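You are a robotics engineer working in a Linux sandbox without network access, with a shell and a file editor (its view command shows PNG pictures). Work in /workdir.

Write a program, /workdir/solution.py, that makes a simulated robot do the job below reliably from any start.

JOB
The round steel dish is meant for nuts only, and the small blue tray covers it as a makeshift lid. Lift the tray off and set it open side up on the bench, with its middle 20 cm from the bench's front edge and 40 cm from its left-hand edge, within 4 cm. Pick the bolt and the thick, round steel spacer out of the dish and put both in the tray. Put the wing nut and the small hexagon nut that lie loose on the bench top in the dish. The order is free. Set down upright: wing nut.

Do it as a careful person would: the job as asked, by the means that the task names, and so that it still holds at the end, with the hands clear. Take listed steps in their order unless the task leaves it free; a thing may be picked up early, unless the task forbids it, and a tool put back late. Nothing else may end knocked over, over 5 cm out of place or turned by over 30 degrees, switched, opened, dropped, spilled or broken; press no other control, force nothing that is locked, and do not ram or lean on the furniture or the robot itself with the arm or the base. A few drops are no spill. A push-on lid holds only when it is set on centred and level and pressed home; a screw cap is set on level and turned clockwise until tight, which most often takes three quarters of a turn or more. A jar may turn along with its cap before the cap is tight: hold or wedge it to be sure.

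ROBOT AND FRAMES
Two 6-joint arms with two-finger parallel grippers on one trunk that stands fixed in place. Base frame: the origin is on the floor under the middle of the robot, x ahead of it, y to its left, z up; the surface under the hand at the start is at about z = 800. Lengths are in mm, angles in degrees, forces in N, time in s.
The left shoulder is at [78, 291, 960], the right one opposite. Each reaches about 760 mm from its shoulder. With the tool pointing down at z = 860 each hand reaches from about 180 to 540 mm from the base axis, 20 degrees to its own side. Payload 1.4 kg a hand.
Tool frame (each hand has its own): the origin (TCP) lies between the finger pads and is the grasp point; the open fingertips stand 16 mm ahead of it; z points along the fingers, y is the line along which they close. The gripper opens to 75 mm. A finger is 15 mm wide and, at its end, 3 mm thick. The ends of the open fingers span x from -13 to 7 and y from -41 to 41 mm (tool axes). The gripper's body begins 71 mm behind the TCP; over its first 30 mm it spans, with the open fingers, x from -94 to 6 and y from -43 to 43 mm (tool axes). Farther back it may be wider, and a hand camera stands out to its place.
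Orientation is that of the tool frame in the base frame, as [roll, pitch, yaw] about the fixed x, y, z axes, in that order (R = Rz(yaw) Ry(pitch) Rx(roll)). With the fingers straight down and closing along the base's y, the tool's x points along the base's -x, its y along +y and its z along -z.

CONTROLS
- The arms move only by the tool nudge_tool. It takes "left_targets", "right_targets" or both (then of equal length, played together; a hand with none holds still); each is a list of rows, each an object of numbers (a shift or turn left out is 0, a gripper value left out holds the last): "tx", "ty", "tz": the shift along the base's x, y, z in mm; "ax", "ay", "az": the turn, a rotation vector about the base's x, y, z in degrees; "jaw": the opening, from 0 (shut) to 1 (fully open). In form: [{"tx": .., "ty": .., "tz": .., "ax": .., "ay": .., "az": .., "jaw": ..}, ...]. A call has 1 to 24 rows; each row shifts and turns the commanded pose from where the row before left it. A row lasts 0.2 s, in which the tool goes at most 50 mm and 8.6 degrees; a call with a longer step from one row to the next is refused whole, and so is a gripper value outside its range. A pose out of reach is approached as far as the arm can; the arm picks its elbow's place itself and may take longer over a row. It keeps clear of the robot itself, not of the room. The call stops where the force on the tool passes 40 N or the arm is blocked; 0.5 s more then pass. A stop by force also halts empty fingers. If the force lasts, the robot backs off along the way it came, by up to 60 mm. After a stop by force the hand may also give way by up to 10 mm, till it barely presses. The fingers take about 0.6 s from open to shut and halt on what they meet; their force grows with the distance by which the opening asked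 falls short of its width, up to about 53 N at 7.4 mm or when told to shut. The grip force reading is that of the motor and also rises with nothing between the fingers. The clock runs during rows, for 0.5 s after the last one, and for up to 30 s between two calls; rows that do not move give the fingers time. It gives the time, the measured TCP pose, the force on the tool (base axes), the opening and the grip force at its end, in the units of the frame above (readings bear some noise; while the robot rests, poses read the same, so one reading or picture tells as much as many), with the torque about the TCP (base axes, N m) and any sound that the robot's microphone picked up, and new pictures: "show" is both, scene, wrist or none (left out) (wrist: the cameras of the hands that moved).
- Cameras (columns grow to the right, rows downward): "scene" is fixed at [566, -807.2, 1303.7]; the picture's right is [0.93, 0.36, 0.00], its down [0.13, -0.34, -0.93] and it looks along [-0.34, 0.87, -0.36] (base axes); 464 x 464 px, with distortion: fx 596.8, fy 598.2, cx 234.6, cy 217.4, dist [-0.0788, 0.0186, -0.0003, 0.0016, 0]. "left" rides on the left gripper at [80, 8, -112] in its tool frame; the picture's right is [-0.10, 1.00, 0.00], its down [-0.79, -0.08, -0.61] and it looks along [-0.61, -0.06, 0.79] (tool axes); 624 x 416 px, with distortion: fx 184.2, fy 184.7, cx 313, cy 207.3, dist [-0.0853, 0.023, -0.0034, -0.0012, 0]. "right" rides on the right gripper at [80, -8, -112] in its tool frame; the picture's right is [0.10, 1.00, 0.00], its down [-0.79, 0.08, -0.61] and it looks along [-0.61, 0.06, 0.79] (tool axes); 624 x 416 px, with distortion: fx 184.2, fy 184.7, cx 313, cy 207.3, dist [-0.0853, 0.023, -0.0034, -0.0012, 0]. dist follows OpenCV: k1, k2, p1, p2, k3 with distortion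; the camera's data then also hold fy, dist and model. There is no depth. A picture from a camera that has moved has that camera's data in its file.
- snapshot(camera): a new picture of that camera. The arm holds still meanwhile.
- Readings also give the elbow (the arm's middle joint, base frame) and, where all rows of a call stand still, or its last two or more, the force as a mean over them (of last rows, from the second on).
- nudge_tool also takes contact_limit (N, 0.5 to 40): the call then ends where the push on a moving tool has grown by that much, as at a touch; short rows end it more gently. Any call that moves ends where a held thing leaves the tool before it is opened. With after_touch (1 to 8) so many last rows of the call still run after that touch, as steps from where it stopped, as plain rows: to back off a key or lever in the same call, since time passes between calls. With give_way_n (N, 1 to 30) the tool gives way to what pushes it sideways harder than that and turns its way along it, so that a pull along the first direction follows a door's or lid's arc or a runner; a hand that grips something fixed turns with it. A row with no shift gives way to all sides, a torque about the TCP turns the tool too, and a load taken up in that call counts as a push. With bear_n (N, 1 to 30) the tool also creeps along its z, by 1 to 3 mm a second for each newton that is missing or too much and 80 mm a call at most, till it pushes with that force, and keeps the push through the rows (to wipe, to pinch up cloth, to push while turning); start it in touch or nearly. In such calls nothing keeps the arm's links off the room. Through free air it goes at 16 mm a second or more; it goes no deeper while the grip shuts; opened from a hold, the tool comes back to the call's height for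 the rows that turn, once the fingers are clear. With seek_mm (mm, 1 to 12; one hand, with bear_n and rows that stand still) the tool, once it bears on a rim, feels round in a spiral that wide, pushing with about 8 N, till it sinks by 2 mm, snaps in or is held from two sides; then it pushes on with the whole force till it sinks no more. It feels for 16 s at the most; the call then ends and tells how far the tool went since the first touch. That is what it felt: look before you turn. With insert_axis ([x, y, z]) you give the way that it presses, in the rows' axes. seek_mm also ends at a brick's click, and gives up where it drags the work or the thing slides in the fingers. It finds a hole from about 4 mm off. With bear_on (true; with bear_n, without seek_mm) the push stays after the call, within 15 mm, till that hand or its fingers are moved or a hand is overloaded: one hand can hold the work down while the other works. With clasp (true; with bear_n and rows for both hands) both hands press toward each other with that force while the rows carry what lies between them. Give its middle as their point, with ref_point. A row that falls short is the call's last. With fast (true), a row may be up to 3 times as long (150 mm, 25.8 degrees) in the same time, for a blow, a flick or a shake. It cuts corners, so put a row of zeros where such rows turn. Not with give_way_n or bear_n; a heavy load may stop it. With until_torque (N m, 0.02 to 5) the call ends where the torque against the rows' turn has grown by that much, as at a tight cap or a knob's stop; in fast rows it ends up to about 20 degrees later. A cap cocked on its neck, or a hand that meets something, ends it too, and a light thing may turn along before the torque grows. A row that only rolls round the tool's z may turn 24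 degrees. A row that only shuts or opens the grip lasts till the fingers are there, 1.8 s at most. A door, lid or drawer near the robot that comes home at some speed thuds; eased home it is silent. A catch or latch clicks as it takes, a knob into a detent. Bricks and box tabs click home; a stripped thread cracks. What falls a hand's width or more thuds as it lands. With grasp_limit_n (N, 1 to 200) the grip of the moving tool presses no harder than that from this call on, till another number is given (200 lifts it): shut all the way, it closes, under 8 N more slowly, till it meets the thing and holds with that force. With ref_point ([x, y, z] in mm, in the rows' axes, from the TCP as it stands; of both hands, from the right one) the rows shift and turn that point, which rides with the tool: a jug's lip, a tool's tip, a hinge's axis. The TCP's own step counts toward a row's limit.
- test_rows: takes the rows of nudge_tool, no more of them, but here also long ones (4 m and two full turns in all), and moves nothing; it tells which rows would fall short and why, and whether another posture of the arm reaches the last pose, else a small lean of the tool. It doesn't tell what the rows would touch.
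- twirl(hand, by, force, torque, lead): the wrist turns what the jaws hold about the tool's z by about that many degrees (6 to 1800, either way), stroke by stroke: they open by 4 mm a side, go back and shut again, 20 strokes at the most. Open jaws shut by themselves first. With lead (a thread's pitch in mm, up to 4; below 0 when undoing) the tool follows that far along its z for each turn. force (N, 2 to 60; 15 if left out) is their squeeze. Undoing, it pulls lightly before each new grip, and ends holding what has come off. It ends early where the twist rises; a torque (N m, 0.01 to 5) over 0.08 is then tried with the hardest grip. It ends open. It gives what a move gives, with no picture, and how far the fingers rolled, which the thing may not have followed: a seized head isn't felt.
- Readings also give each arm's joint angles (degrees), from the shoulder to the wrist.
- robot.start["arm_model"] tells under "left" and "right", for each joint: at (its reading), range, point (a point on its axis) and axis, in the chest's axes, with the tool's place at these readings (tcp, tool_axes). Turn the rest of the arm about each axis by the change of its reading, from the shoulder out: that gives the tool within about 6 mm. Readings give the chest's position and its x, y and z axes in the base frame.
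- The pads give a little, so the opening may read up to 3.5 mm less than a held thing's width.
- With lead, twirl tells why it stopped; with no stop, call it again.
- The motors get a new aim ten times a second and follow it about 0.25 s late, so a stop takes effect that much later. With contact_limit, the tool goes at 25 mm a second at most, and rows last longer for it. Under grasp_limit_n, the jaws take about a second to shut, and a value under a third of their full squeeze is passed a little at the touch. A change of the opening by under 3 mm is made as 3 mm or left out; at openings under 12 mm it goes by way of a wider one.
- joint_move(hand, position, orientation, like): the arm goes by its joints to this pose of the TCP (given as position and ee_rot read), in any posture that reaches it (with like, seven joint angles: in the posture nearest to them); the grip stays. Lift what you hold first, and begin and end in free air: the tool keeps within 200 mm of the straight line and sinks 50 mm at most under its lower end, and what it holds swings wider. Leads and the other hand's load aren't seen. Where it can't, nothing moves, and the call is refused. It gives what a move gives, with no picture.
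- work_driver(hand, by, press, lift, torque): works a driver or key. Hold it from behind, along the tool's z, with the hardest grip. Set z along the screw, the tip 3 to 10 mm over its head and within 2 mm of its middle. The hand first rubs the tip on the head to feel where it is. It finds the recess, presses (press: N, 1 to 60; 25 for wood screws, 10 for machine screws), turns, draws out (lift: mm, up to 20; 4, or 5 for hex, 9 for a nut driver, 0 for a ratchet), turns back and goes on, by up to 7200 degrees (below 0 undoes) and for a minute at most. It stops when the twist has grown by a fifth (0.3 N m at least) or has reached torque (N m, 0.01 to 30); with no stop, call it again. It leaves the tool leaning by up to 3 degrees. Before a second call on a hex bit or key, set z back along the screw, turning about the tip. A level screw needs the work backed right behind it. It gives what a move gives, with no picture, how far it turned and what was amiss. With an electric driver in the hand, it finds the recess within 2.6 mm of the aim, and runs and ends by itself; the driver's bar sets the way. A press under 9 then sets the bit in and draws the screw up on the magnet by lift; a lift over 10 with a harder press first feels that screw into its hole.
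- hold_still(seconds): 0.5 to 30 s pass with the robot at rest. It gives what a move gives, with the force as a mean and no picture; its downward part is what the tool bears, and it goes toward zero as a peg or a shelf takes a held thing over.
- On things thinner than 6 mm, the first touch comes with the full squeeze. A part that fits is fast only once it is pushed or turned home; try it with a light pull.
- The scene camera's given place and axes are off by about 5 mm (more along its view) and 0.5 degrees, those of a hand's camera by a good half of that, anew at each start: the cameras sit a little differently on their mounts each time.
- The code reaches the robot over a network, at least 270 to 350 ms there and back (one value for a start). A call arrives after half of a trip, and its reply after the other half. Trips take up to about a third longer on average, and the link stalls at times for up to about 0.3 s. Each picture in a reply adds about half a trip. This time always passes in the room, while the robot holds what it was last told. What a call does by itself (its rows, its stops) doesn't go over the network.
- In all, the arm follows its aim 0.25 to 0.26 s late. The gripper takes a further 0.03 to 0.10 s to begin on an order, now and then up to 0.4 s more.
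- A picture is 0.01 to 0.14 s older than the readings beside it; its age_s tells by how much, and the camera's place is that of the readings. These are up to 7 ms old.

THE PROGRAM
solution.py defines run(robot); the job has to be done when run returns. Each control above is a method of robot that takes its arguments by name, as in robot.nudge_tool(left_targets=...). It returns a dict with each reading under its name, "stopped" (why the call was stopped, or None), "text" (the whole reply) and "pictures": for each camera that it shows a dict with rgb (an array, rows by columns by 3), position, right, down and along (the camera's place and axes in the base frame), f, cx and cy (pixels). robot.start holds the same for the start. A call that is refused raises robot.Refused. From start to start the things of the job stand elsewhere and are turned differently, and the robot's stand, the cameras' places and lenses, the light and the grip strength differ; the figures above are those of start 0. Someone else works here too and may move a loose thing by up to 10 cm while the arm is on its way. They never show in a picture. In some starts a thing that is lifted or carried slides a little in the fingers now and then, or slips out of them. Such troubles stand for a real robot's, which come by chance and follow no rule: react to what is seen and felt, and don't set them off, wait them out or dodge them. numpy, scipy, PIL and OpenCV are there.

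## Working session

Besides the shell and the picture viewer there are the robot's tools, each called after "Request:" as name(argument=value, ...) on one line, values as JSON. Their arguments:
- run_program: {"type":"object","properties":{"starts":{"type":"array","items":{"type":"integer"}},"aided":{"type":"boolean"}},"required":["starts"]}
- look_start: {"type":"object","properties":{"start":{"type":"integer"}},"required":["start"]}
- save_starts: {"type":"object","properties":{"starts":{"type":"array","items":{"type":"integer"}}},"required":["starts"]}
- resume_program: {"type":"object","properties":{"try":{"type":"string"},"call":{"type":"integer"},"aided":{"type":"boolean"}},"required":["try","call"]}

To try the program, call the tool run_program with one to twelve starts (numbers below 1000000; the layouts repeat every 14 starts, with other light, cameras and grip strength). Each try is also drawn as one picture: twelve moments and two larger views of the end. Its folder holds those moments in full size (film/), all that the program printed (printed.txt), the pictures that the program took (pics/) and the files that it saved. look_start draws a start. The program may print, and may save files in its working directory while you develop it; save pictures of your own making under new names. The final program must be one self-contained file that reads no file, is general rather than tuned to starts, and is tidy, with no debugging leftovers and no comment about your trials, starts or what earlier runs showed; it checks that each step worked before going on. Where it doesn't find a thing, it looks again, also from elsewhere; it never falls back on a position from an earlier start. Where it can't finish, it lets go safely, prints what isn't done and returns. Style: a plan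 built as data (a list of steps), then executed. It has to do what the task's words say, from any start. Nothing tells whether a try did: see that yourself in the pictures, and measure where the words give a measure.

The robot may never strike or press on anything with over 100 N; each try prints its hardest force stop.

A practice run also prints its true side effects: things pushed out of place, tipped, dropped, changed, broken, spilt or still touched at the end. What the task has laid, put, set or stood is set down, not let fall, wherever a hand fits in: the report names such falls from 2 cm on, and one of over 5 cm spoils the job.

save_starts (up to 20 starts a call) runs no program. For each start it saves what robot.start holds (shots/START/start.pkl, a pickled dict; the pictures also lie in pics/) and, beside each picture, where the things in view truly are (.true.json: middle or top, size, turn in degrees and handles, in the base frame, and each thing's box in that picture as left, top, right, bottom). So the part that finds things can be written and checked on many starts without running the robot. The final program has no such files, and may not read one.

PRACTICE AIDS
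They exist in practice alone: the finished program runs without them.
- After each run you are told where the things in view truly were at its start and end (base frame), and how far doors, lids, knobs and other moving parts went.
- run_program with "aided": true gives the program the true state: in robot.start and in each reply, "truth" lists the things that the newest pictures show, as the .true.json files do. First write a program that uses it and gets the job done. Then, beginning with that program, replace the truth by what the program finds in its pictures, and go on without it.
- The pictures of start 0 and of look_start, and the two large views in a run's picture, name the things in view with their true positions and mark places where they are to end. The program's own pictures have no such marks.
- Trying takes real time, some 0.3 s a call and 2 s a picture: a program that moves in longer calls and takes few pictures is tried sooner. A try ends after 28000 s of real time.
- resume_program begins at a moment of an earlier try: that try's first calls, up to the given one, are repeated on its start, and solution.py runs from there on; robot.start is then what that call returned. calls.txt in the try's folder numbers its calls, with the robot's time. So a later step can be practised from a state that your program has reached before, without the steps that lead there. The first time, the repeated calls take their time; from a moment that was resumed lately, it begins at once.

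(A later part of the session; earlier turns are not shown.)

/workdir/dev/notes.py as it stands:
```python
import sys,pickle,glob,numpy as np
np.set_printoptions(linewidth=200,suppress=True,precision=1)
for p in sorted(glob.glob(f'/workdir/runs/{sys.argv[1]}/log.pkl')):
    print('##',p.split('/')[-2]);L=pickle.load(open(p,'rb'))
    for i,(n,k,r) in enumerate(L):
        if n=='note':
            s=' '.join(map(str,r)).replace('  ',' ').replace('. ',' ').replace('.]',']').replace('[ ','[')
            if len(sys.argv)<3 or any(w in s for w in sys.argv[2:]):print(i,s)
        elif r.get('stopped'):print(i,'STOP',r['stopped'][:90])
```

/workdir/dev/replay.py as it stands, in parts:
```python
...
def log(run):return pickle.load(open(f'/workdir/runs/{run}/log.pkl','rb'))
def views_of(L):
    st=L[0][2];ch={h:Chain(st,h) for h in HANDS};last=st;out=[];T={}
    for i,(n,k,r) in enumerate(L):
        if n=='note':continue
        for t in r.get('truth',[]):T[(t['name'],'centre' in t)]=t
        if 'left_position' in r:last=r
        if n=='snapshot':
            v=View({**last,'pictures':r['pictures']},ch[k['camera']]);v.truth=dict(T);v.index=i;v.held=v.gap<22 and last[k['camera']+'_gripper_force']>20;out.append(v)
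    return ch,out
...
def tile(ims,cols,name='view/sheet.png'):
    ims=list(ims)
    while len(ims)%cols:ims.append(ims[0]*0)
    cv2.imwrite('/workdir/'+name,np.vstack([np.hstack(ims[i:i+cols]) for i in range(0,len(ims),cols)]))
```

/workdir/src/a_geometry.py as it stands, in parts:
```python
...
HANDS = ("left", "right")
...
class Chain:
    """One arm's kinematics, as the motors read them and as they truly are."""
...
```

Request:
run_program(starts=[50,51,52,53,54,55,56,57], aided=true)

```text
start 50: the program ran to its end; ended at 373 s after 171 calls; force stops 0; side effects: stock spacer1 tipped; picture: runs/015_start50/film.png
truly, at the start (base frame, mm): fuse tray middle [519.0, 20.0, 850.0], turned -90.0 degrees; workbench top top [500.0, -40.0, 800.0], turned -90.0 degrees; bolt middle [519.0, 40.0, 823.0], turned -90.0 degrees; fuse tray top [519.0, 20.0, 845.0], turned -90.0 degrees; steel spacer middle [519.0, -10.0, 821.0], turned -90.0 degrees; wing nut middle [377.0, 76.0, 810.0], turned 73.0 degrees; nut dish top [519.0, 20.0, 814.0], turned -90.0 degrees; nut middle [433.0, 211.0, 804.0], turned 78.0 degrees; steel parts dish middle [519.0, 20.0, 821.0], turned -90.0 degrees; insulating tape middle [619.0, 190.0, 809.0], turned -90.0 degrees; sponge middle [550.0, -350.0, 816.0]
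truly, at the end (base frame, mm): fuse tray middle [439.0, -138.0, 808.0], turned -89.0 degrees; workbench top top [500.0, -40.0, 800.0], turned -90.0 degrees; bolt middle [432.0, -128.0, 810.0], turned -65.0 degrees; fuse tray top [439.0, -138.0, 803.0], turned -89.0 degrees; steel spacer middle [450.0, -189.0, 811.0], turned 108.0 degrees; wing nut middle [504.0, -2.0, 824.0], turned 55.0 degrees; nut dish top [519.0, 20.0, 814.0], turned -90.0 degrees; nut middle [497.0, 29.0, 818.0], turned 40.0 degrees; sponge middle [550.0, -350.0, 816.0]; mains lead plug middle [583.0, -450.0, 825.0], turned -90.0 degrees; bench socket knob middle [620.0, -525.0, 832.0], turned to 45.0 degrees (shut -45.0, open 45.0); insulating tape middle [619.0, 190.0, 809.0], turned -90.0 degrees; mains lead connector middle [528.0, -756.0, 810.0], turned 0.0 degrees
truly, parts that move: fourth spare breaker switch turns from 0 (shut) to 76 (open) degrees: -0 at the start, -0 to -0 on the way, -0 at the end; third spare breaker switch turns from 0 (shut) to 76 (open) degrees: -0 at the start, -0 to -0 on the way, -0 at the end; second spare breaker switch turns from 0 (shut) to 76 (open) degrees: -0 at the start, -0 to -0 on the way, -0 at the end; bench socket knob turns from -45 (shut) to 45 (open) degrees: 45 at the start, 45 to 45 on the way, 45 at the end; fan start button slides from 0 (shut) to 4 (open) mm: -0 at the start, -0 to -0 on the way, -0 at the end; fan stop button slides from 0 (shut) to 4 (open) mm: -0 at the start, -0 to -0 on the way, -0 at the end; heater dial turns from 0 (shut) to 270 (open) degrees: 0 at the start, 0 to 0 on the way, 0 at the end; bottom left parts cabinet drawer slides from 0 (shut) to 125 (open) mm: 0 at the start, 0 to 0 on the way, 0 at the end
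Moving the bolt into the tray: dev slip
Moving the spacer into the tray: dev slip
Moving the hexagon nut into the dish: dev slip
Moving the wing nut into the dish: dev slip
All done.

start 51: the program ran to its end; ended at 376 s after 174 calls; force stops 0; side effects: nut was let fall 3 cm into its place; picture: runs/015_start51/film.png
truly, at the start (base frame, mm): fuse tray middle [460.0, 5.0, 850.0], turned -90.0 degrees; workbench top top [500.0, -90.0, 800.0], turned -90.0 degrees; bolt middle [460.0, 25.0, 823.0], turned -90.0 degrees; fuse tray top [460.0, 5.0, 845.0], turned -90.0 degrees; wing nut middle [294.0, 110.0, 810.0], turned -82.0 degrees; nut middle [505.0, 112.0, 804.0], turned -112.0 degrees; steel parts dish middle [460.0, 5.0, 821.0], turned -90.0 degrees; insulating tape middle [560.0, 175.0, 809.0], turned -90.0 degrees; flat screwdriver middle [625.0, -5.0, 815.0], turned -94.0 degrees; sponge middle [550.0, -400.0, 816.0]; cross screwdriver middle [680.0, -15.0, 815.0], turned -82.0 degrees
truly, at the end (base frame, mm): fuse tray middle [443.0, -188.0, 808.0], turned -91.0 degrees; workbench top top [500.0, -90.0, 800.0], turned -90.0 degrees; bolt middle [518.0, -142.0, 806.0], turned -68.0 degrees; fuse tray top [443.0, -188.0, 803.0], turned -91.0 degrees; steel spacer middle [442.0, -203.0, 811.0], turned -93.0 degrees; wing nut middle [445.0, 21.0, 824.0], turned -103.0 degrees; nut dish top [460.0, 5.0, 814.0], turned -88.0 degrees; nut middle [477.0, 52.0, 818.0], turned -112.0 degrees; sponge middle [550.0, -400.0, 816.0]; mains lead plug middle [583.0, -500.0, 825.0], turned -90.0 degrees; bench socket knob middle [620.0, -575.0, 832.0], turned to 45.0 degrees (shut -45.0, open 45.0); insulating tape middle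 [560.0, 175.0, 809.0], turned -90.0 degrees
truly, parts that move: third spare breaker switch turns from 0 (shut) to 76 (open) degrees: -0 at the start, -0 to -0 on the way, -0 at the end; fourth spare breaker switch turns from 0 (shut) to 76 (open) degrees: -0 at the start, -0 to -0 on the way, -0 at the end; second spare breaker switch turns from 0 (shut) to 76 (open) degrees: -0 at the start, -0 to -0 on the way, -0 at the end; bench socket knob turns from -45 (shut) to 45 (open) degrees: 45 at the start, 45 to 45 on the way, 45 at the end; first spare breaker switch turns from 0 (shut) to 76 (open) degrees: -0 at the start, -0 to -0 on the way, -0 at the end; fan start button slides from 0 (shut) to 4 (open) mm: -0 at the start, -0 to -0 on the way, -0 at the end; fan stop button slides from 0 (shut) to 4 (open) mm: -0 at the start, -0 to -0 on the way, -0 at the end; heater dial turns from 0 (shut) to 270 (open) degrees: 0 at the start, 0 to 0 on the way, 0 at the end
Moving the bolt into the tray: dev slip
Moving the spacer into the tray: dev slip
Moving the hexagon nut into the dish: dev slip
Moving the wing nut into the dish: dev slip
All done.

start 52: the program ran to its end; ended at 770 s after 316 calls; force stops 0; side effects: wing nut1 tipped; wing nut was let fall 4 cm into its place; picture: runs/015_start52/film.png
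truly, at the start (base frame, mm): fuse tray middle [456.0, 20.0, 850.0], turned -90.0 degrees; workbench top top [600.0, -40.0, 800.0], turned -90.0 degrees; fuse tray top [456.0, 20.0, 845.0], turned -90.0 degrees; wing nut middle [380.0, 177.0, 810.0], turned 180.0 degrees; nut dish top [456.0, 20.0, 814.0], turned -90.0 degrees; nut middle [472.0, 168.0, 804.0], turned -47.0 degrees; steel parts dish middle [456.0, 20.0, 821.0], turned -90.0 degrees; insulating tape middle [556.0, 190.0, 809.0], turned -90.0 degrees; flat screwdriver middle [621.0, 10.0, 815.0], turned -94.0 degrees
truly, at the end (base frame, mm): fuse tray middle [539.0, -142.0, 808.0], turned -90.0 degrees; workbench top top [600.0, -40.0, 800.0], turned -90.0 degrees; bolt middle [536.0, -117.0, 810.0], turned -119.0 degrees; fuse tray top [539.0, -142.0, 803.0], turned -90.0 degrees; steel spacer middle [540.0, -167.0, 811.0], turned -90.0 degrees; wing nut middle [461.0, 37.0, 819.0], turned -151.0 degrees; nut dish top [456.0, 20.0, 814.0], turned -90.0 degrees; nut middle [435.0, 23.0, 818.0], turned -45.0 degrees; insulating tape middle [556.0, 190.0, 809.0], turned -90.0 degrees; sponge middle [650.0, -350.0, 816.0]; mains lead plug middle [683.0, -450.0, 825.0], turned -90.0 degrees; steel parts dish middle [456.0, 20.0, 821.0], turned -90.0 degrees
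truly, parts that move: fan start button slides from 0 (shut) to 4 (open) mm: -0 at the start, -0 to -0 on the way, -0 at the end; fan stop button slides from 0 (shut) to 4 (open) mm: -0 at the start, -0 to -0 on the way, -0 at the end; heater dial turns from 0 (shut) to 270 (open) degrees: 0 at the start, 0 to 0 on the way, 0 at the end; bench socket knob turns from -45 (shut) to 45 (open) degrees: 45 at the start, 45 to 45 on the way, 45 at the end; bottom left parts cabinet drawer slides from 0 (shut) to 125 (open) mm: 0 at the start, 0 to 0 on the way, 0 at the end
Moving the bolt into the tray: dev slip
Moving the spacer into the tray: dev slip
Moving the hexagon nut into the dish: dev slip
Moving the wing nut into the dish: dev slip
Moving the wing nut into the dish: the wing nut is not in sight
Moving the wing nut into the dish: the wing nut is not in sight
Moving the wing nut into the dish: the wing nut is not in sight
Not done: the wing nut into the dish

start 53: the program ran to its end; ended at 733 s after 332 calls; force stops 0; side effects: stock spacer1 tipped; picture: runs/015_start53/film.png
truly, at the start (base frame, mm): fuse tray middle [476.0, 20.0, 850.0], turned -90.0 degrees; workbench top top [450.0, -40.0, 800.0], turned -90.0 degrees; fuse tray top [476.0, 20.0, 845.0], turned -90.0 degrees; steel spacer middle [476.0, -10.0, 821.0], turned -90.0 degrees; wing nut middle [324.0, 199.0, 810.0], turned 86.0 degrees; nut middle [404.0, 199.0, 804.0], turned -117.0 degrees; steel parts dish middle [476.0, 20.0, 821.0], turned -90.0 degrees; insulating tape middle [576.0, 190.0, 809.0], turned -90.0 degrees; sponge middle [500.0, -350.0, 816.0]; flat screwdriver middle [641.0, 10.0, 815.0], turned -94.0 degrees
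truly, at the end (base frame, mm): fuse tray middle [388.0, -141.0, 808.0], turned -87.0 degrees; workbench top top [450.0, -40.0, 800.0], turned -90.0 degrees; bolt middle [391.0, -162.0, 813.0], turned -72.0 degrees; fuse tray top [388.0, -141.0, 803.0], turned -87.0 degrees; steel spacer middle [443.0, -104.0, 810.0], turned -41.0 degrees; wing nut middle [462.0, 6.0, 824.0], turned 73.0 degrees; nut dish top [476.0, 20.0, 814.0], turned -90.0 degrees; nut middle [462.0, 37.0, 818.0], turned -50.0 degrees; sponge middle [500.0, -350.0, 816.0]; mains lead plug middle [533.0, -450.0, 825.0], turned -90.0 degrees; bench socket knob middle [570.0, -525.0, 832.0], turned to 45.0 degrees (shut -45.0, open 45.0); spare breaker middle [668.0, 420.0, 1065.0], turned -90.0 degrees; spare breaker middle [668.0, 480.0, 1065.0], turned -90.0 degrees; spare breaker middle [668.0, 540.0, 1065.0], turned -90.0 degrees; insulating tape middle [576.0, 190.0, 809.0], turned -90.0 degrees; spare breaker middle [668.0, 600.0, 1065.0], turned -90.0 degrees
truly, parts that move: fourth spare breaker switch turns from 0 (shut) to 76 (open) degrees: -0 at the start, -0 to -0 on the way, -0 at the end; third spare breaker switch turns from 0 (shut) to 76 (open) degrees: -0 at the start, -0 to -0 on the way, -0 at the end; second spare breaker switch turns from 0 (shut) to 76 (open) degrees: -0 at the start, -0 to -0 on the way, -0 at the end; first spare breaker switch turns from 0 (shut) to 76 (open) degrees: -0 at the start, -0 to -0 on the way, -0 at the end; bench socket knob turns from -45 (shut) to 45 (open) degrees: 45 at the start, 45 to 45 on the way, 45 at the end; fuse test button slides from 0 (shut) to 4 (open) mm: -0 at the start, -0 to -0 on the way, -0 at the end; heater dial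 turns from 0 (shut) to 270 (open) degrees: 0 at the start, 0 to 0 on the way, 0 at the end; fan stop button slides from 0 (shut) to 4 (open) mm: -0 at the start, -0 to -0 on the way, -0 at the end
Moving the bolt into the tray: dev slip
Moving the spacer into the tray: dev slip
Moving the spacer into the tray: the spacer is not in sight
Moving the hexagon nut into the dish: dev slip
Moving the wing nut into the dish: dev slip
Moving the spacer into the tray: the spacer is not in sight
Moving the spacer into the tray: the spacer is not in sight
Not done: the spacer into the tray

start 54: the program ran to its end; ended at 642 s after 298 calls; force stops 0; side effects: nut1 tipped; wing nut1 was dropped, not set down; wing nut was let fall 5 cm into its place; picture: runs/015_start54/film.png
truly, at the start (base frame, mm): fuse tray middle [512.0, 70.0, 850.0], turned -90.0 degrees; workbench top top [450.0, 10.0, 800.0], turned -90.0 degrees; bolt middle [512.0, 90.0, 823.0], turned -90.0 degrees; fuse tray top [512.0, 70.0, 845.0], turned -90.0 degrees; steel spacer middle [512.0, 40.0, 821.0], turned -90.0 degrees; wing nut middle [418.0, 249.0, 810.0], turned 147.0 degrees; nut dish top [512.0, 70.0, 814.0], turned -90.0 degrees; nut middle [562.0, 178.0, 804.0], turned -114.0 degrees; steel parts dish middle [512.0, 70.0, 821.0], turned -90.0 degrees; sponge middle [500.0, -300.0, 816.0]; insulating tape middle [612.0, 240.0, 809.0], turned -90.0 degrees; flat screwdriver middle [677.0, 60.0, 815.0], turned -94.0 degrees; mains lead plug middle [533.0, -400.0, 825.0], turned -90.0 degrees
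truly, at the end (base frame, mm): fuse tray middle [392.0, -92.0, 808.0], turned -120.0 degrees; workbench top top [450.0, 10.0, 800.0], turned -90.0 degrees; bolt middle [395.0, -71.0, 813.0], turned -125.0 degrees; fuse tray top [392.0, -92.0, 803.0], turned -120.0 degrees; steel spacer middle [381.0, -122.0, 811.0], turned -51.0 degrees; wing nut middle [461.0, 134.0, 810.0], turned -158.0 degrees; nut dish top [513.0, 68.0, 814.0], turned -90.0 degrees; nut middle [497.0, 86.0, 818.0], turned -117.0 degrees; mains lead plug middle [533.0, -400.0, 825.0], turned -90.0 degrees; sponge middle [500.0, -300.0, 816.0]; bench socket knob middle [570.0, -475.0, 832.0], turned to 45.0 degrees (shut -45.0, open 45.0); spare breaker middle [669.0, 470.0, 1065.0], turned -90.0 degrees; mains lead connector middle [478.0, -706.0, 810.0], turned 0.0 degrees; insulating tape middle [612.0, 240.0, 809.0], turned -90.0 degrees; fuse test button middle [698.0, -450.0, 876.0], slid to -0.0 (shut 0.0, open 4.0); heater dial middle [704.0, -290.0, 878.0], turned to 0.0 degrees (shut 0.0, open 270.0)
truly, parts that move: third spare breaker switch turns from 0 (shut) to 76 (open) degrees: -0 at the start, -0 to -0 on the way, -0 at the end; second spare breaker switch turns from 0 (shut) to 76 (open) degrees: -0 at the start, -0 to -0 on the way, -0 at the end; bench socket knob turns from -45 (shut) to 45 (open) degrees: 45 at the start, 45 to 45 on the way, 45 at the end; fuse test button slides from 0 (shut) to 4 (open) mm: -0 at the start, -0 to -0 on the way, -0 at the end; heater dial turns from 0 (shut) to 270 (open) degrees: 0 at the start, 0 to 0 on the way, 0 at the end; fan start button slides from 0 (shut) to 4 (open) mm: -0 at the start, -0 to -0 on the way, -0 at the end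; fan stop button slides from 0 (shut) to 4 (open) mm: -0 at the start, -0 to -0 on the way, -0 at the end; bottom left parts cabinet drawer slides from 0 (shut) to 125 (open) mm: 0 at the start, 0 to 0 on the way, 0 at the end
Moving the bolt into the tray: dev slip
Moving the spacer into the tray: dev slip
Moving the hexagon nut into the dish: dev slip
Moving the wing nut into the dish: dev slip
Moving the wing nut into the dish: there is no clear way
Moving the wing nut into the dish: there is no clear way
Moving the wing nut into the dish: there is no clear way
Moving the wing nut into the dish: there is no clear way
Moving the wing nut into the dish: there is no clear way
Moving the wing nut into the dish: the fingers do not hold it
Moving the wing nut into the dish: there is no clear way
Moving the wing nut into the dish: there is no clear way
Moving the wing nut into the dish: there is no clear way
Moving the wing nut into the dish: there is no clear way
Moving the wing nut into the dish: there is no clear way
Not done: the wing nut into the dish

start 55: the program ran to its end; ended at 1024 s after 429 calls; force stops 0; side effects: stock spacer1 tipped; picture: runs/015_start55/film.png
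truly, at the start (base frame, mm): fuse tray middle [553.0, 70.0, 850.0], turned -90.0 degrees; workbench top top [550.0, 10.0, 800.0], turned -90.0 degrees; fuse tray top [553.0, 70.0, 845.0], turned -90.0 degrees; wing nut middle [536.0, 170.0, 810.0], turned -163.0 degrees; nut dish top [553.0, 70.0, 814.0], turned -90.0 degrees; nut middle [517.0, 212.0, 804.0], turned -57.0 degrees; steel parts dish middle [553.0, 70.0, 821.0], turned -90.0 degrees; insulating tape middle [653.0, 240.0, 809.0], turned -90.0 degrees; sponge middle [600.0, -300.0, 816.0]
truly, at the end (base frame, mm): fuse tray middle [492.0, -91.0, 808.0], turned -80.0 degrees; workbench top top [550.0, 10.0, 800.0], turned -90.0 degrees; bolt middle [549.0, 21.0, 822.0], turned -6.0 degrees; fuse tray top [492.0, -91.0, 803.0], turned -80.0 degrees; steel spacer middle [479.0, -70.0, 814.0], turned 102.0 degrees; wing nut middle [540.0, 88.0, 824.0], turned -105.0 degrees; nut dish top [554.0, 69.0, 814.0], turned -92.0 degrees; nut middle [579.0, 68.0, 818.0], turned -56.0 degrees; sponge middle [600.0, -300.0, 816.0]; mains lead plug middle [633.0, -400.0, 825.0], turned -90.0 degrees; bench socket knob middle [670.0, -475.0, 832.0], turned to 45.0 degrees (shut -45.0, open 45.0); insulating tape middle [653.0, 240.0, 809.0], turned -90.0 degrees
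truly, parts that move: bench socket knob turns from -45 (shut) to 45 (open) degrees: 45 at the start, 45 to 45 on the way, 45 at the end; fan start button slides from 0 (shut) to 4 (open) mm: -0 at the start, -0 to -0 on the way, -0 at the end; fan stop button slides from 0 (shut) to 4 (open) mm: -0 at the start, -0 to -0 on the way, -0 at the end; heater dial turns from 0 (shut) to 270 (open) degrees: 0 at the start, 0 to 0 on the way, 0 at the end; bottom right parts cabinet drawer slides from 0 (shut) to 125 (open) mm: 0 at the start, 0 to 0 on the way, 0 at the end; bottom left parts cabinet drawer slides from 0 (shut) to 125 (open) mm: 0 at the start, 0 to 0 on the way, 0 at the end; fuse test button slides from 0 (shut) to 4 (open) mm: -0 at the start, -0 to -0 on the way, -0 at the end; bottom middle parts cabinet drawer slides from 0 (shut) to 125 (open) mm: 0 at the start, 0 to 0 on the way, 0 at the end
Moving the bolt into the tray: dev slip
Moving the bolt into the tray: there is no clear way
Moving the bolt into the tray: there is no clear way
Moving the bolt into the tray: there is no clear way
Moving the spacer into the tray: dev slip
Moving the spacer into the tray: the spacer is not in sight
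Moving the hexagon nut into the dish: dev slip
Moving the hexagon nut into the dish: there is no clear way
Moving the hexagon nut into the dish: there is no clear way
Moving the hexagon nut into the dish: there is no clear way
Moving the wing nut into the dish: dev slip
Moving the bolt into the tray: there is no clear way
Moving the bolt into the tray: there is no clear way
Moving the bolt into the tray: there is no clear way
Moving the bolt into the tray: there is no clear way
Moving the spacer into the tray: the spacer is not in sight
Moving the bolt into the tray: there is no clear way
Moving the bolt into the tray: there is no clear way
Moving the bolt into the tray: there is no clear way
Moving the bolt into the tray: there is no clear way
Moving the spacer into the tray: the spacer is not in sight
Not done: the bolt into the tray; the spacer into the tray

start 56: the program ran to its end; ended at 929 s after 363 calls; force stops 0; side effects: wing nut1 tipped; wing nut was let fall 4 cm into its place; nut was let fall 4 cm into its place; picture: runs/015_start56/film.png
truly, at the start (base frame, mm): fuse tray middle [353.0, 70.0, 850.0], turned -90.0 degrees; workbench top top [450.0, 10.0, 800.0], turned -90.0 degrees; fuse tray top [353.0, 70.0, 845.0], turned -90.0 degrees; wing nut middle [227.0, 158.0, 810.0], turned 104.0 degrees; nut dish top [353.0, 70.0, 814.0], turned -90.0 degrees; nut middle [403.0, 175.0, 804.0], turned 29.0 degrees; insulating tape middle [453.0, 240.0, 809.0], turned -90.0 degrees; steel parts dish middle [353.0, 70.0, 821.0], turned -90.0 degrees; flat screwdriver middle [518.0, 60.0, 815.0], turned -94.0 degrees; sponge middle [500.0, -300.0, 816.0]; cross screwdriver middle [573.0, 50.0, 815.0], turned -82.0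 degrees; fourth spare breaker switch middle [653.0, 470.0, 1102.0], turned to -0.0 degrees (shut 0.0, open 76.0); spare breaker middle [668.0, 470.0, 1065.0], turned -90.0 degrees
truly, at the end (base frame, mm): fuse tray middle [387.0, -93.0, 808.0], turned -140.0 degrees; workbench top top [450.0, 10.0, 800.0], turned -90.0 degrees; bolt middle [376.0, 28.0, 823.0], turned -149.0 degrees; fuse tray top [387.0, -93.0, 803.0], turned -140.0 degrees; steel spacer middle [369.0, -108.0, 811.0], turned -70.0 degrees; wing nut middle [241.0, 143.0, 811.0], turned 92.0 degrees; nut dish top [353.0, 70.0, 814.0], turned -90.0 degrees; nut middle [349.0, 87.0, 818.0], turned 31.0 degrees; mains lead plug middle [533.0, -400.0, 825.0], turned -90.0 degrees; sponge middle [500.0, -300.0, 816.0]; insulating tape middle [453.0, 240.0, 809.0], turned -90.0 degrees; bench socket knob middle [570.0, -475.0, 832.0], turned to 45.0 degrees (shut -45.0, open 45.0); steel parts dish middle [353.0, 70.0, 821.0], turned -90.0 degrees; fuse test button middle [698.0, -450.0, 876.0], slid to -0.0 (shut 0.0, open 4.0); heater dial middle [704.0, -290.0, 878.0], turned to 0.0 degrees (shut 0.0, open 270.0); flat screwdriver middle [518.0, 60.0, 815.0], turned -94.0 degrees
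truly, parts that move: fourth spare breaker switch turns from 0 (shut) to 76 (open) degrees: -0 at the start, -0 to -0 on the way, -0 at the end; third spare breaker switch turns from 0 (shut) to 76 (open) degrees: -0 at the start, -0 to -0 on the way, -0 at the end; second spare breaker switch turns from 0 (shut) to 76 (open) degrees: -0 at the start, -0 to -0 on the way, -0 at the end; bench socket knob turns from -45 (shut) to 45 (open) degrees: 45 at the start, 45 to 45 on the way, 45 at the end; fuse test button slides from 0 (shut) to 4 (open) mm: -0 at the start, -0 to -0 on the way, -0 at the end; heater dial turns from 0 (shut) to 270 (open) degrees: 0 at the start, 0 to 0 on the way, 0 at the end; fan start button slides from 0 (shut) to 4 (open) mm: -0 at the start, -0 to -0 on the way, -0 at the end; top middle parts cabinet drawer slides from 0 (shut) to 125 (open) mm: 0 at the start, 0 to 0 on the way, 0 at the end
Moving the bolt into the tray: dev slip
Moving the bolt into the tray: there is no clear way
Moving the bolt into the tray: there is no clear way
Moving the bolt into the tray: there is no clear way
Moving the spacer into the tray: dev slip
Moving the hexagon nut into the dish: dev slip
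Moving the wing nut into the dish: dev slip
Moving the wing nut into the dish: the wing nut is not in sight
Moving the bolt into the tray: there is no clear way
Moving the bolt into the tray: there is no clear way
Moving the bolt into the tray: there is no clear way
Moving the bolt into the tray: there is no clear way
Moving the wing nut into the dish: the wing nut is not in sight
Moving the bolt into the tray: there is no clear way
Moving the bolt into the tray: there is no clear way
Moving the bolt into the tray: there is no clear way
Moving the bolt into the tray: there is no clear way
Moving the wing nut into the dish: the wing nut is not in sight
Not done: the bolt into the tray; the wing nut into the dish

start 57: the program ran to its end; ended at 764 s after 335 calls; force stops 0; side effects: stock spacer1 tipped; stock spacer1 was dropped, not set down; picture: runs/015_start57/film.png
truly, at the start (base frame, mm): fuse tray middle [418.0, -30.0, 850.0], turned -90.0 degrees; workbench top top [550.0, -90.0, 800.0], turned -90.0 degrees; fuse tray top [418.0, -30.0, 845.0], turned -90.0 degrees; steel spacer middle [418.0, -60.0, 821.0], turned -90.0 degrees; wing nut middle [408.0, 139.0, 810.0], turned -83.0 degrees; nut middle [478.0, 79.0, 804.0], turned -19.0 degrees; steel parts dish middle [418.0, -30.0, 821.0], turned -90.0 degrees; insulating tape middle [518.0, 140.0, 809.0], turned -90.0 degrees; flat screwdriver middle [583.0, -40.0, 815.0], turned -94.0 degrees; cross screwdriver middle [638.0, -50.0, 815.0], turned -82.0 degrees
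truly, at the end (base frame, mm): fuse tray middle [490.0, -191.0, 808.0], turned -89.0 degrees; workbench top top [550.0, -90.0, 800.0], turned -90.0 degrees; bolt middle [490.0, -205.0, 811.0], turned -75.0 degrees; fuse tray top [490.0, -191.0, 803.0], turned -89.0 degrees; steel spacer middle [466.0, -163.0, 814.0], turned 93.0 degrees; wing nut middle [412.0, -6.0, 824.0], turned -102.0 degrees; nut dish top [418.0, -30.0, 814.0], turned -90.0 degrees; nut middle [396.0, -39.0, 818.0], turned -30.0 degrees; sponge middle [600.0, -400.0, 816.0]; mains lead plug middle [633.0, -500.0, 825.0], turned -90.0 degrees; insulating tape middle [518.0, 140.0, 809.0], turned -90.0 degrees; steel parts dish middle [418.0, -30.0, 821.0], turned -90.0 degrees
truly, parts that move: bench socket knob turns from -45 (shut) to 45 (open) degrees: 45 at the start, 45 to 45 on the way, 45 at the end; fourth spare breaker switch turns from 0 (shut) to 76 (open) degrees: -0 at the start, -0 to -0 on the way, -0 at the end; fan start button slides from 0 (shut) to 4 (open) mm: -0 at the start, -0 to -0 on the way, -0 at the end; fan stop button slides from 0 (shut) to 4 (open) mm: -0 at the start, -0 to -0 on the way, -0 at the end; heater dial turns from 0 (shut) to 270 (open) degrees: 0 at the start, 0 to 0 on the way, 0 at the end; bottom right parts cabinet drawer slides from 0 (shut) to 125 (open) mm: 0 at the start, 0 to 0 on the way, 0 at the end; fan wheel turns from 0 (shut) to 360 (open) degrees: 0 at the start, 0 to 0 on the way, 0 at the end
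Moving the bolt into the tray: dev slip
Moving the spacer into the tray: dev slip
Moving the spacer into the tray: the spacer is not in sight
Moving the hexagon nut into the dish: dev slip
Moving the wing nut into the dish: dev slip
Moving the spacer into the tray: the spacer is not in sight
Moving the spacer into the tray: the spacer is not in sight
Not done: the spacer into the tray
```

```bash
cd /workdir/dev && python3 notes.py '015_*' LANDED | cut -c1-160; python3 notes.py '015_start51' bolt | cut -c1-160
```

```text
## 015_start50
83 LANDED bolt {'centre': [432.0, -128.0, 810.0], 'yaw': -65.0, 'tilt': 120, 'foot_top_z': [793.0, 826.0]}
107 LANDED spacer {'centre': [450.0, -189.0, 811.0], 'yaw': 108.0, 'tilt': 180, 'foot_top_z': [804.0, 819.0]}
128 LANDED hexagon nut {'centre': [432.0, 211.0, 804.0], 'yaw': 79.0, 'tilt': 0, 'foot_top_z': [800.0, 808.0]}
169 LANDED wing nut {'centre': [375.0, 74.0, 810.0], 'yaw': 69.0, 'tilt': 0, 'foot_top_z': [800.0, 819.0]}
## 015_start51
84 LANDED bolt {'centre': [518.0, -142.0, 806.0], 'yaw': -68.0, 'tilt': 119, 'foot_top_z': [791.0, 822.0]}
110 LANDED spacer {'centre': [478.0, -106.0, 807.0], 'yaw': -95.0, 'tilt': 0, 'foot_top_z': [800.0, 815.0]}
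150 LANDED hexagon nut {'centre': [477.0, 52.0, 818.0], 'yaw': -112.0, 'tilt': 0, 'foot_top_z': [814.0, 822.0]}
172 LANDED wing nut {'centre': [318.0, 88.0, 810.0], 'yaw': -85.0, 'tilt': 0, 'foot_top_z': [800.0, 819.0]}
## 015_start52
81 LANDED bolt {'centre': [536.0, -117.0, 810.0], 'yaw': -119.0, 'tilt': 120, 'foot_top_z': [793.0, 826.0]}
101 LANDED spacer {'centre': [456.0, -11.0, 821.0], 'yaw': -90.0, 'tilt': 0, 'foot_top_z': [814.0, 829.0]}
163 LANDED hexagon nut {'centre': [553.0, 133.0, 804.0], 'yaw': -44.0, 'tilt': 0, 'foot_top_z': [800.0, 808.0]}
206 LANDED wing nut {'centre': [461.0, 37.0, 819.0], 'yaw': -151.0, 'tilt': 114, 'foot_top_z': [810.0, 829.0]}
## 015_start53
83 LANDED bolt {'centre': [475.0, 37.0, 823.0], 'yaw': -88.0, 'tilt': 0, 'foot_top_z': [814.0, 831.0]}
127 LANDED spacer {'centre': [443.0, -104.0, 810.0], 'yaw': -41.0, 'tilt': 90, 'foot_top_z': [800.0, 821.0]}
196 LANDED hexagon nut {'centre': [418.0, 166.0, 804.0], 'yaw': -103.0, 'tilt': 0, 'foot_top_z': [800.0, 808.0]}
235 LANDED wing nut {'centre': [330.0, 199.0, 810.0], 'yaw': 84.0, 'tilt': 0, 'foot_top_z': [800.0, 819.0]}
## 015_start54
89 LANDED bolt {'centre': [503.0, 77.0, 823.0], 'yaw': -94.0, 'tilt': 0, 'foot_top_z': [814.0, 831.0]}
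131 LANDED spacer {'centre': [507.0, 30.0, 821.0], 'yaw': -89.0, 'tilt': 0, 'foot_top_z': [814.0, 829.0]}
178 LANDED hexagon nut {'centre': [498.0, 188.0, 804.0], 'yaw': -144.0, 'tilt': 180, 'foot_top_z': [800.0, 808.0]}
217 LANDED wing nut {'centre': [456.0, 135.0, 810.0], 'yaw': -151.0, 'tilt': 0, 'foot_top_z': [800.0, 819.0]}
## 015_start55
87 LANDED bolt {'centre': [551.0, 27.0, 822.0], 'yaw': -15.0, 'tilt': 60, 'foot_top_z': [809.0, 836.0]}
158 LANDED spacer {'centre': [479.0, -70.0, 814.0], 'yaw': 102.0, 'tilt': 90, 'foot_top_z': [801.0, 828.0]}
228 LANDED hexagon nut {'centre': [529.0, 155.0, 804.0], 'yaw': -61.0, 'tilt': 0, 'foot_top_z': [800.0, 808.0]}
279 LANDED wing nut {'centre': [459.0, 168.0, 810.0], 'yaw': -148.0, 'tilt': 0, 'foot_top_z': [800.0, 819.0]}
## 015_start56
80 LANDED bolt {'centre': [376.0, 28.0, 823.0], 'yaw': -149.0, 'tilt': 0, 'foot_top_z': [814.0, 831.0]}
128 LANDED spacer {'centre': [371.0, -30.0, 807.0], 'yaw': -70.0, 'tilt': 0, 'foot_top_z': [800.0, 815.0]}
175 LANDED hexagon nut {'centre': [349.0, 87.0, 818.0], 'yaw': 31.0, 'tilt': 0, 'foot_top_z': [814.0, 822.0]}
195 LANDED wing nut {'centre': [241.0, 143.0, 811.0], 'yaw': 92.0, 'tilt': 50, 'foot_top_z': [790.0, 832.0]}
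## 015_start57
80 LANDED bolt {'centre': [427.0, -57.0, 821.0], 'yaw': -76.0, 'tilt': 60, 'foot_top_z': [807.0, 836.0]}
126 LANDED spacer {'centre': [466.0, -163.0, 814.0], 'yaw': 93.0, 'tilt': 90, 'foot_top_z': [801.0, 828.0]}
198 LANDED hexagon nut {'centre': [480.0, 78.0, 804.0], 'yaw': -19.0, 'tilt': 0, 'foot_top_z': [800.0, 808.0]}
241 LANDED wing nut {'centre': [407.0, 140.0, 810.0], 'yaw': -83.0, 'tilt': 0, 'foot_top_z': [800.0, 819.0]}
## 015_start51
68 spot bolt n2 r130 1.02 k0 [458 24 814] 87 err [-2.6 1.4 0 ] -2 tilt 0 4.6s
72 spot bolt n1 r18 1.08 k0 [460 26 814] 92 err [-0.7 2.3 0 ] 2 tilt 0 0.5s
81 pick bolt right [92 -20  0] (3, 0, 1.5) open 30 gap 8.3 cost 15
82 SLIP bolt 15
84 LANDED bolt {'centre': [518.0, -142.0, 806.0], 'yaw': -68.0, 'tilt': 119, 'foot_top_z': [791.0, 822.0]}
91 spot bolt n2 r170 0.91 k0 [430 -126 804] 179 err [-87.6 17.4 12.5] 67 tilt 119 5.3s
208 spot bolt n2 r18 0.92 k0 [430 -127 804] 179 err [-86.9 17.2 12.5] 68 tilt 119 0.6s
```

```bash
cd /workdir/dev; export OMP_NUM_THREADS=1 OPENBLAS_NUM_THREADS=1; cat > pics.py <<'E'
import sys
from replay import *
# usage: pics.py RUN:index[,index] ...   (first snapshots at or after each index)
ims=[]
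for a in sys.argv[1:]:
    run,idx=a.split(':');L=log(run)
    for j in map(int,idx.split(',')):
        i=next(i for i in range(j,len(L)) if L[i][0]=='snapshot')
        im=list(L[i][2]['pictures'].values())[0]['rgb'][:260,92:532,::-1].copy();cv2.putText(im,f'{run} {i}',(5,16),0,.5,(0,255,255),2);ims.append(im)
tile(ims,3)
E
python3 pics.py 015_start51:85,89 015_start52:207,211 015_start53:128,132 015_start54:218,222 015_start55:88,159 015_start56:81,196,200 015_start57:127,131
```

```text
(no output)
```

View /workdir/view/sheet.png

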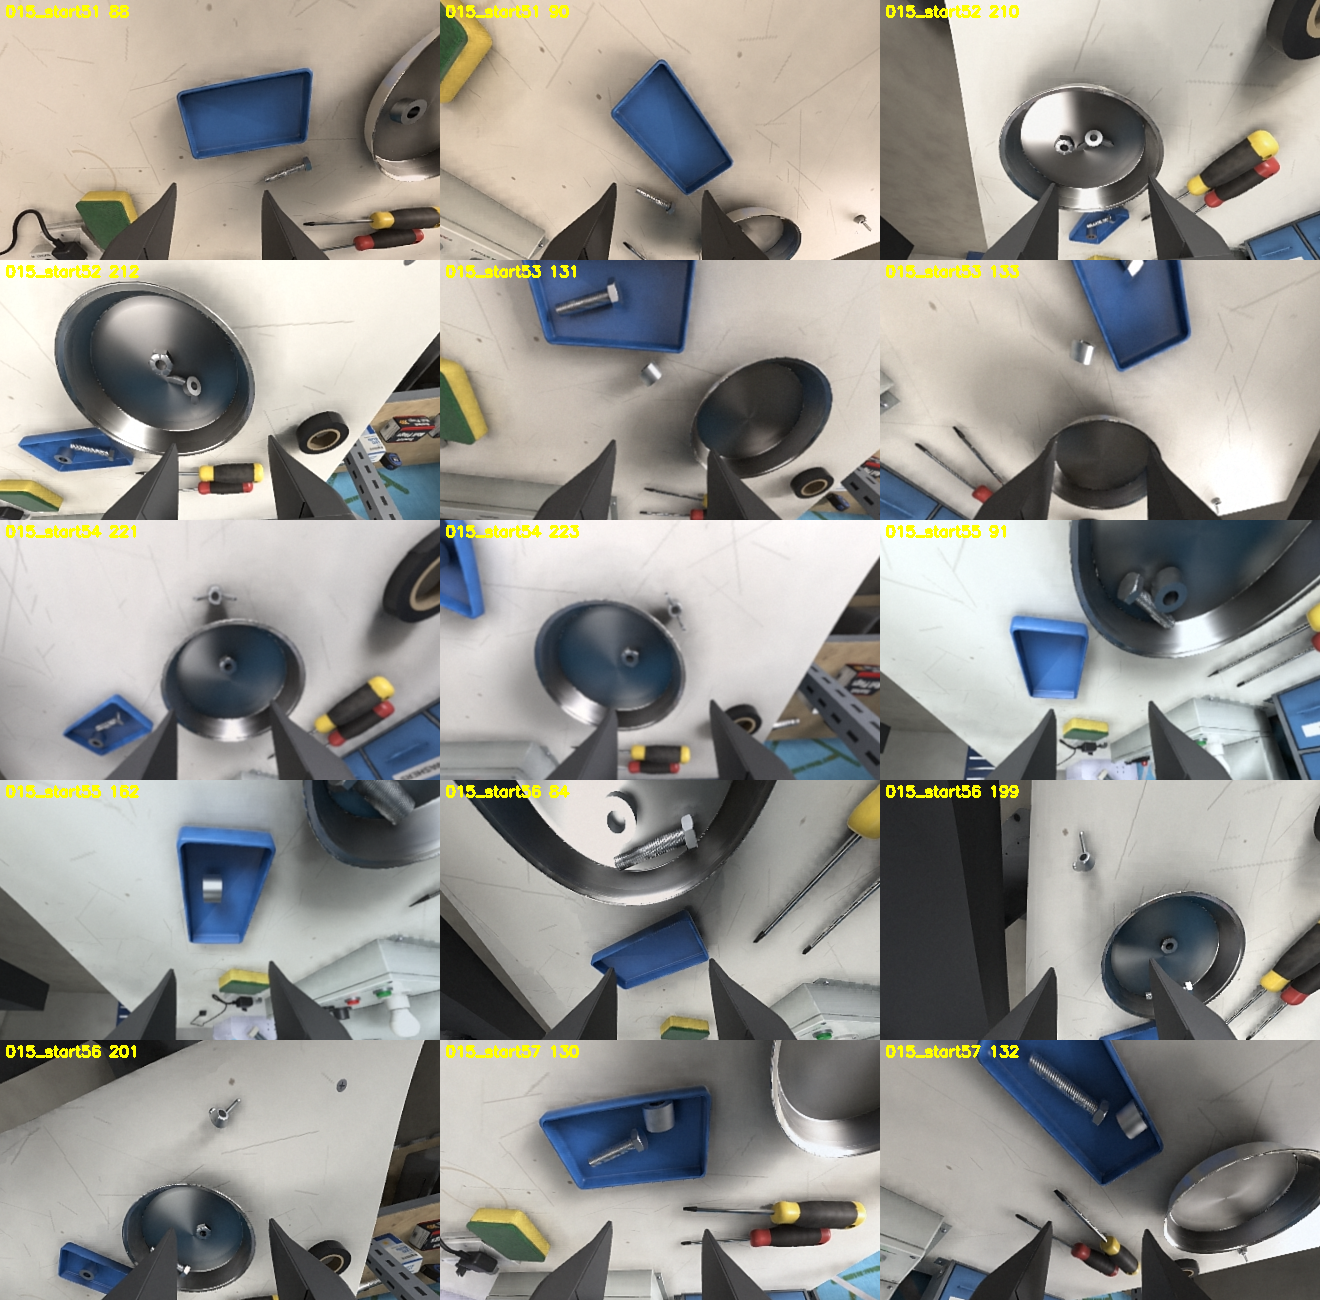

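```bash
cd /workdir/dev; export OMP_NUM_THREADS=1 OPENBLAS_NUM_THREADS=1; python3 - <<'E'
from replay import *
L=log('015_start56')
T={}
for n,k,r in L[:90]:
    if n!='note':
        for t in r.get('truth',[]):T[t['name'],'centre' in t]=t
for k,t in T.items():
    if any(w in k[0] for w in('dish','tray','nut','bolt','spacer')):print(t)
ch={h:Chain(L[0][2],h) for h in HANDS}
for c in ch.values():print(c.low,c.high,c.points[0],c.at)
ims=[]
for run,j in(('015_start56',84),('015_start56',86),('015_start55',91),('015_start55',93),('015_start55',300),('015_start56',300)):
    L=log(run);i=next(i for i in range(j,len(L)) if L[i][0]=='snapshot')
    im=list(L[i][2]['pictures'].values())[0]['rgb'][:200,170:470,::-1].copy();im=cv2.resize(im,None,fx=2,fy=2,interpolation=cv2.INTER_CUBIC);cv2.putText(im,f'{run} {i}',(5,16),0,.5,(0,255,255),2);ims.append(im)
tile(ims,2)
E
```

```text
{'name': 'fuse tray', 'centre': [391.0, -90.0, 808.0], 'size': [130.0, 70.0, 16.0], 'yaw': -140.0, 'tilt': 0, 'foot_top_z': [800.0, 816.0]}
{'name': 'fuse tray', 'top': [391.0, -90.0, 803.0], 'size': [120.0, 60.0], 'yaw': -140.0}
{'name': 'wing nut', 'centre': [227.0, 158.0, 810.0], 'size': [38.0, 12.0, 19.0], 'yaw': 104.0, 'tilt': 0, 'foot_top_z': [800.0, 819.0]}
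{'name': 'nut dish', 'top': [353.0, 70.0, 814.0], 'size': [94.0, 94.0], 'yaw': -90.0}
{'name': 'nut', 'centre': [403.0, 175.0, 804.0], 'size': [19.0, 16.0, 8.0], 'yaw': 29.0, 'tilt': 0, 'foot_top_z': [800.0, 808.0]}
{'name': 'steel parts dish', 'centre': [353.0, 70.0, 821.0], 'size': [150.0, 146.0, 42.0], 'yaw': -90.0, 'tilt': 0, 'foot_top_z': [800.0, 842.0]}
{'name': 'steel spacer', 'centre': [353.0, 40.0, 821.0], 'size': [22.0, 21.0, 15.0], 'yaw': -90.0, 'tilt': 0, 'foot_top_z': [814.0, 829.0]}
{'name': 'bolt', 'centre': [376.0, 28.0, 823.0], 'size': [58.0, 20.0, 17.0], 'yaw': -149.0, 'tilt': 0, 'foot_top_z': [814.0, 831.0]}
[-143.  -83.   38.  -83.   27. -110.] [168. 113. 163.  85. 153. 110.] [ 59.8 300.1 919.2] [ 9.28  4.09 96.28 79.58 89.41  9.35]
[-143.  -83.   38.  -83.   27. -110.] [168. 113. 163.  85. 153. 110.] [  59.8 -299.9  919.2] [42.37 13.47 85.33 81.08 90.26 42.2 ]
```

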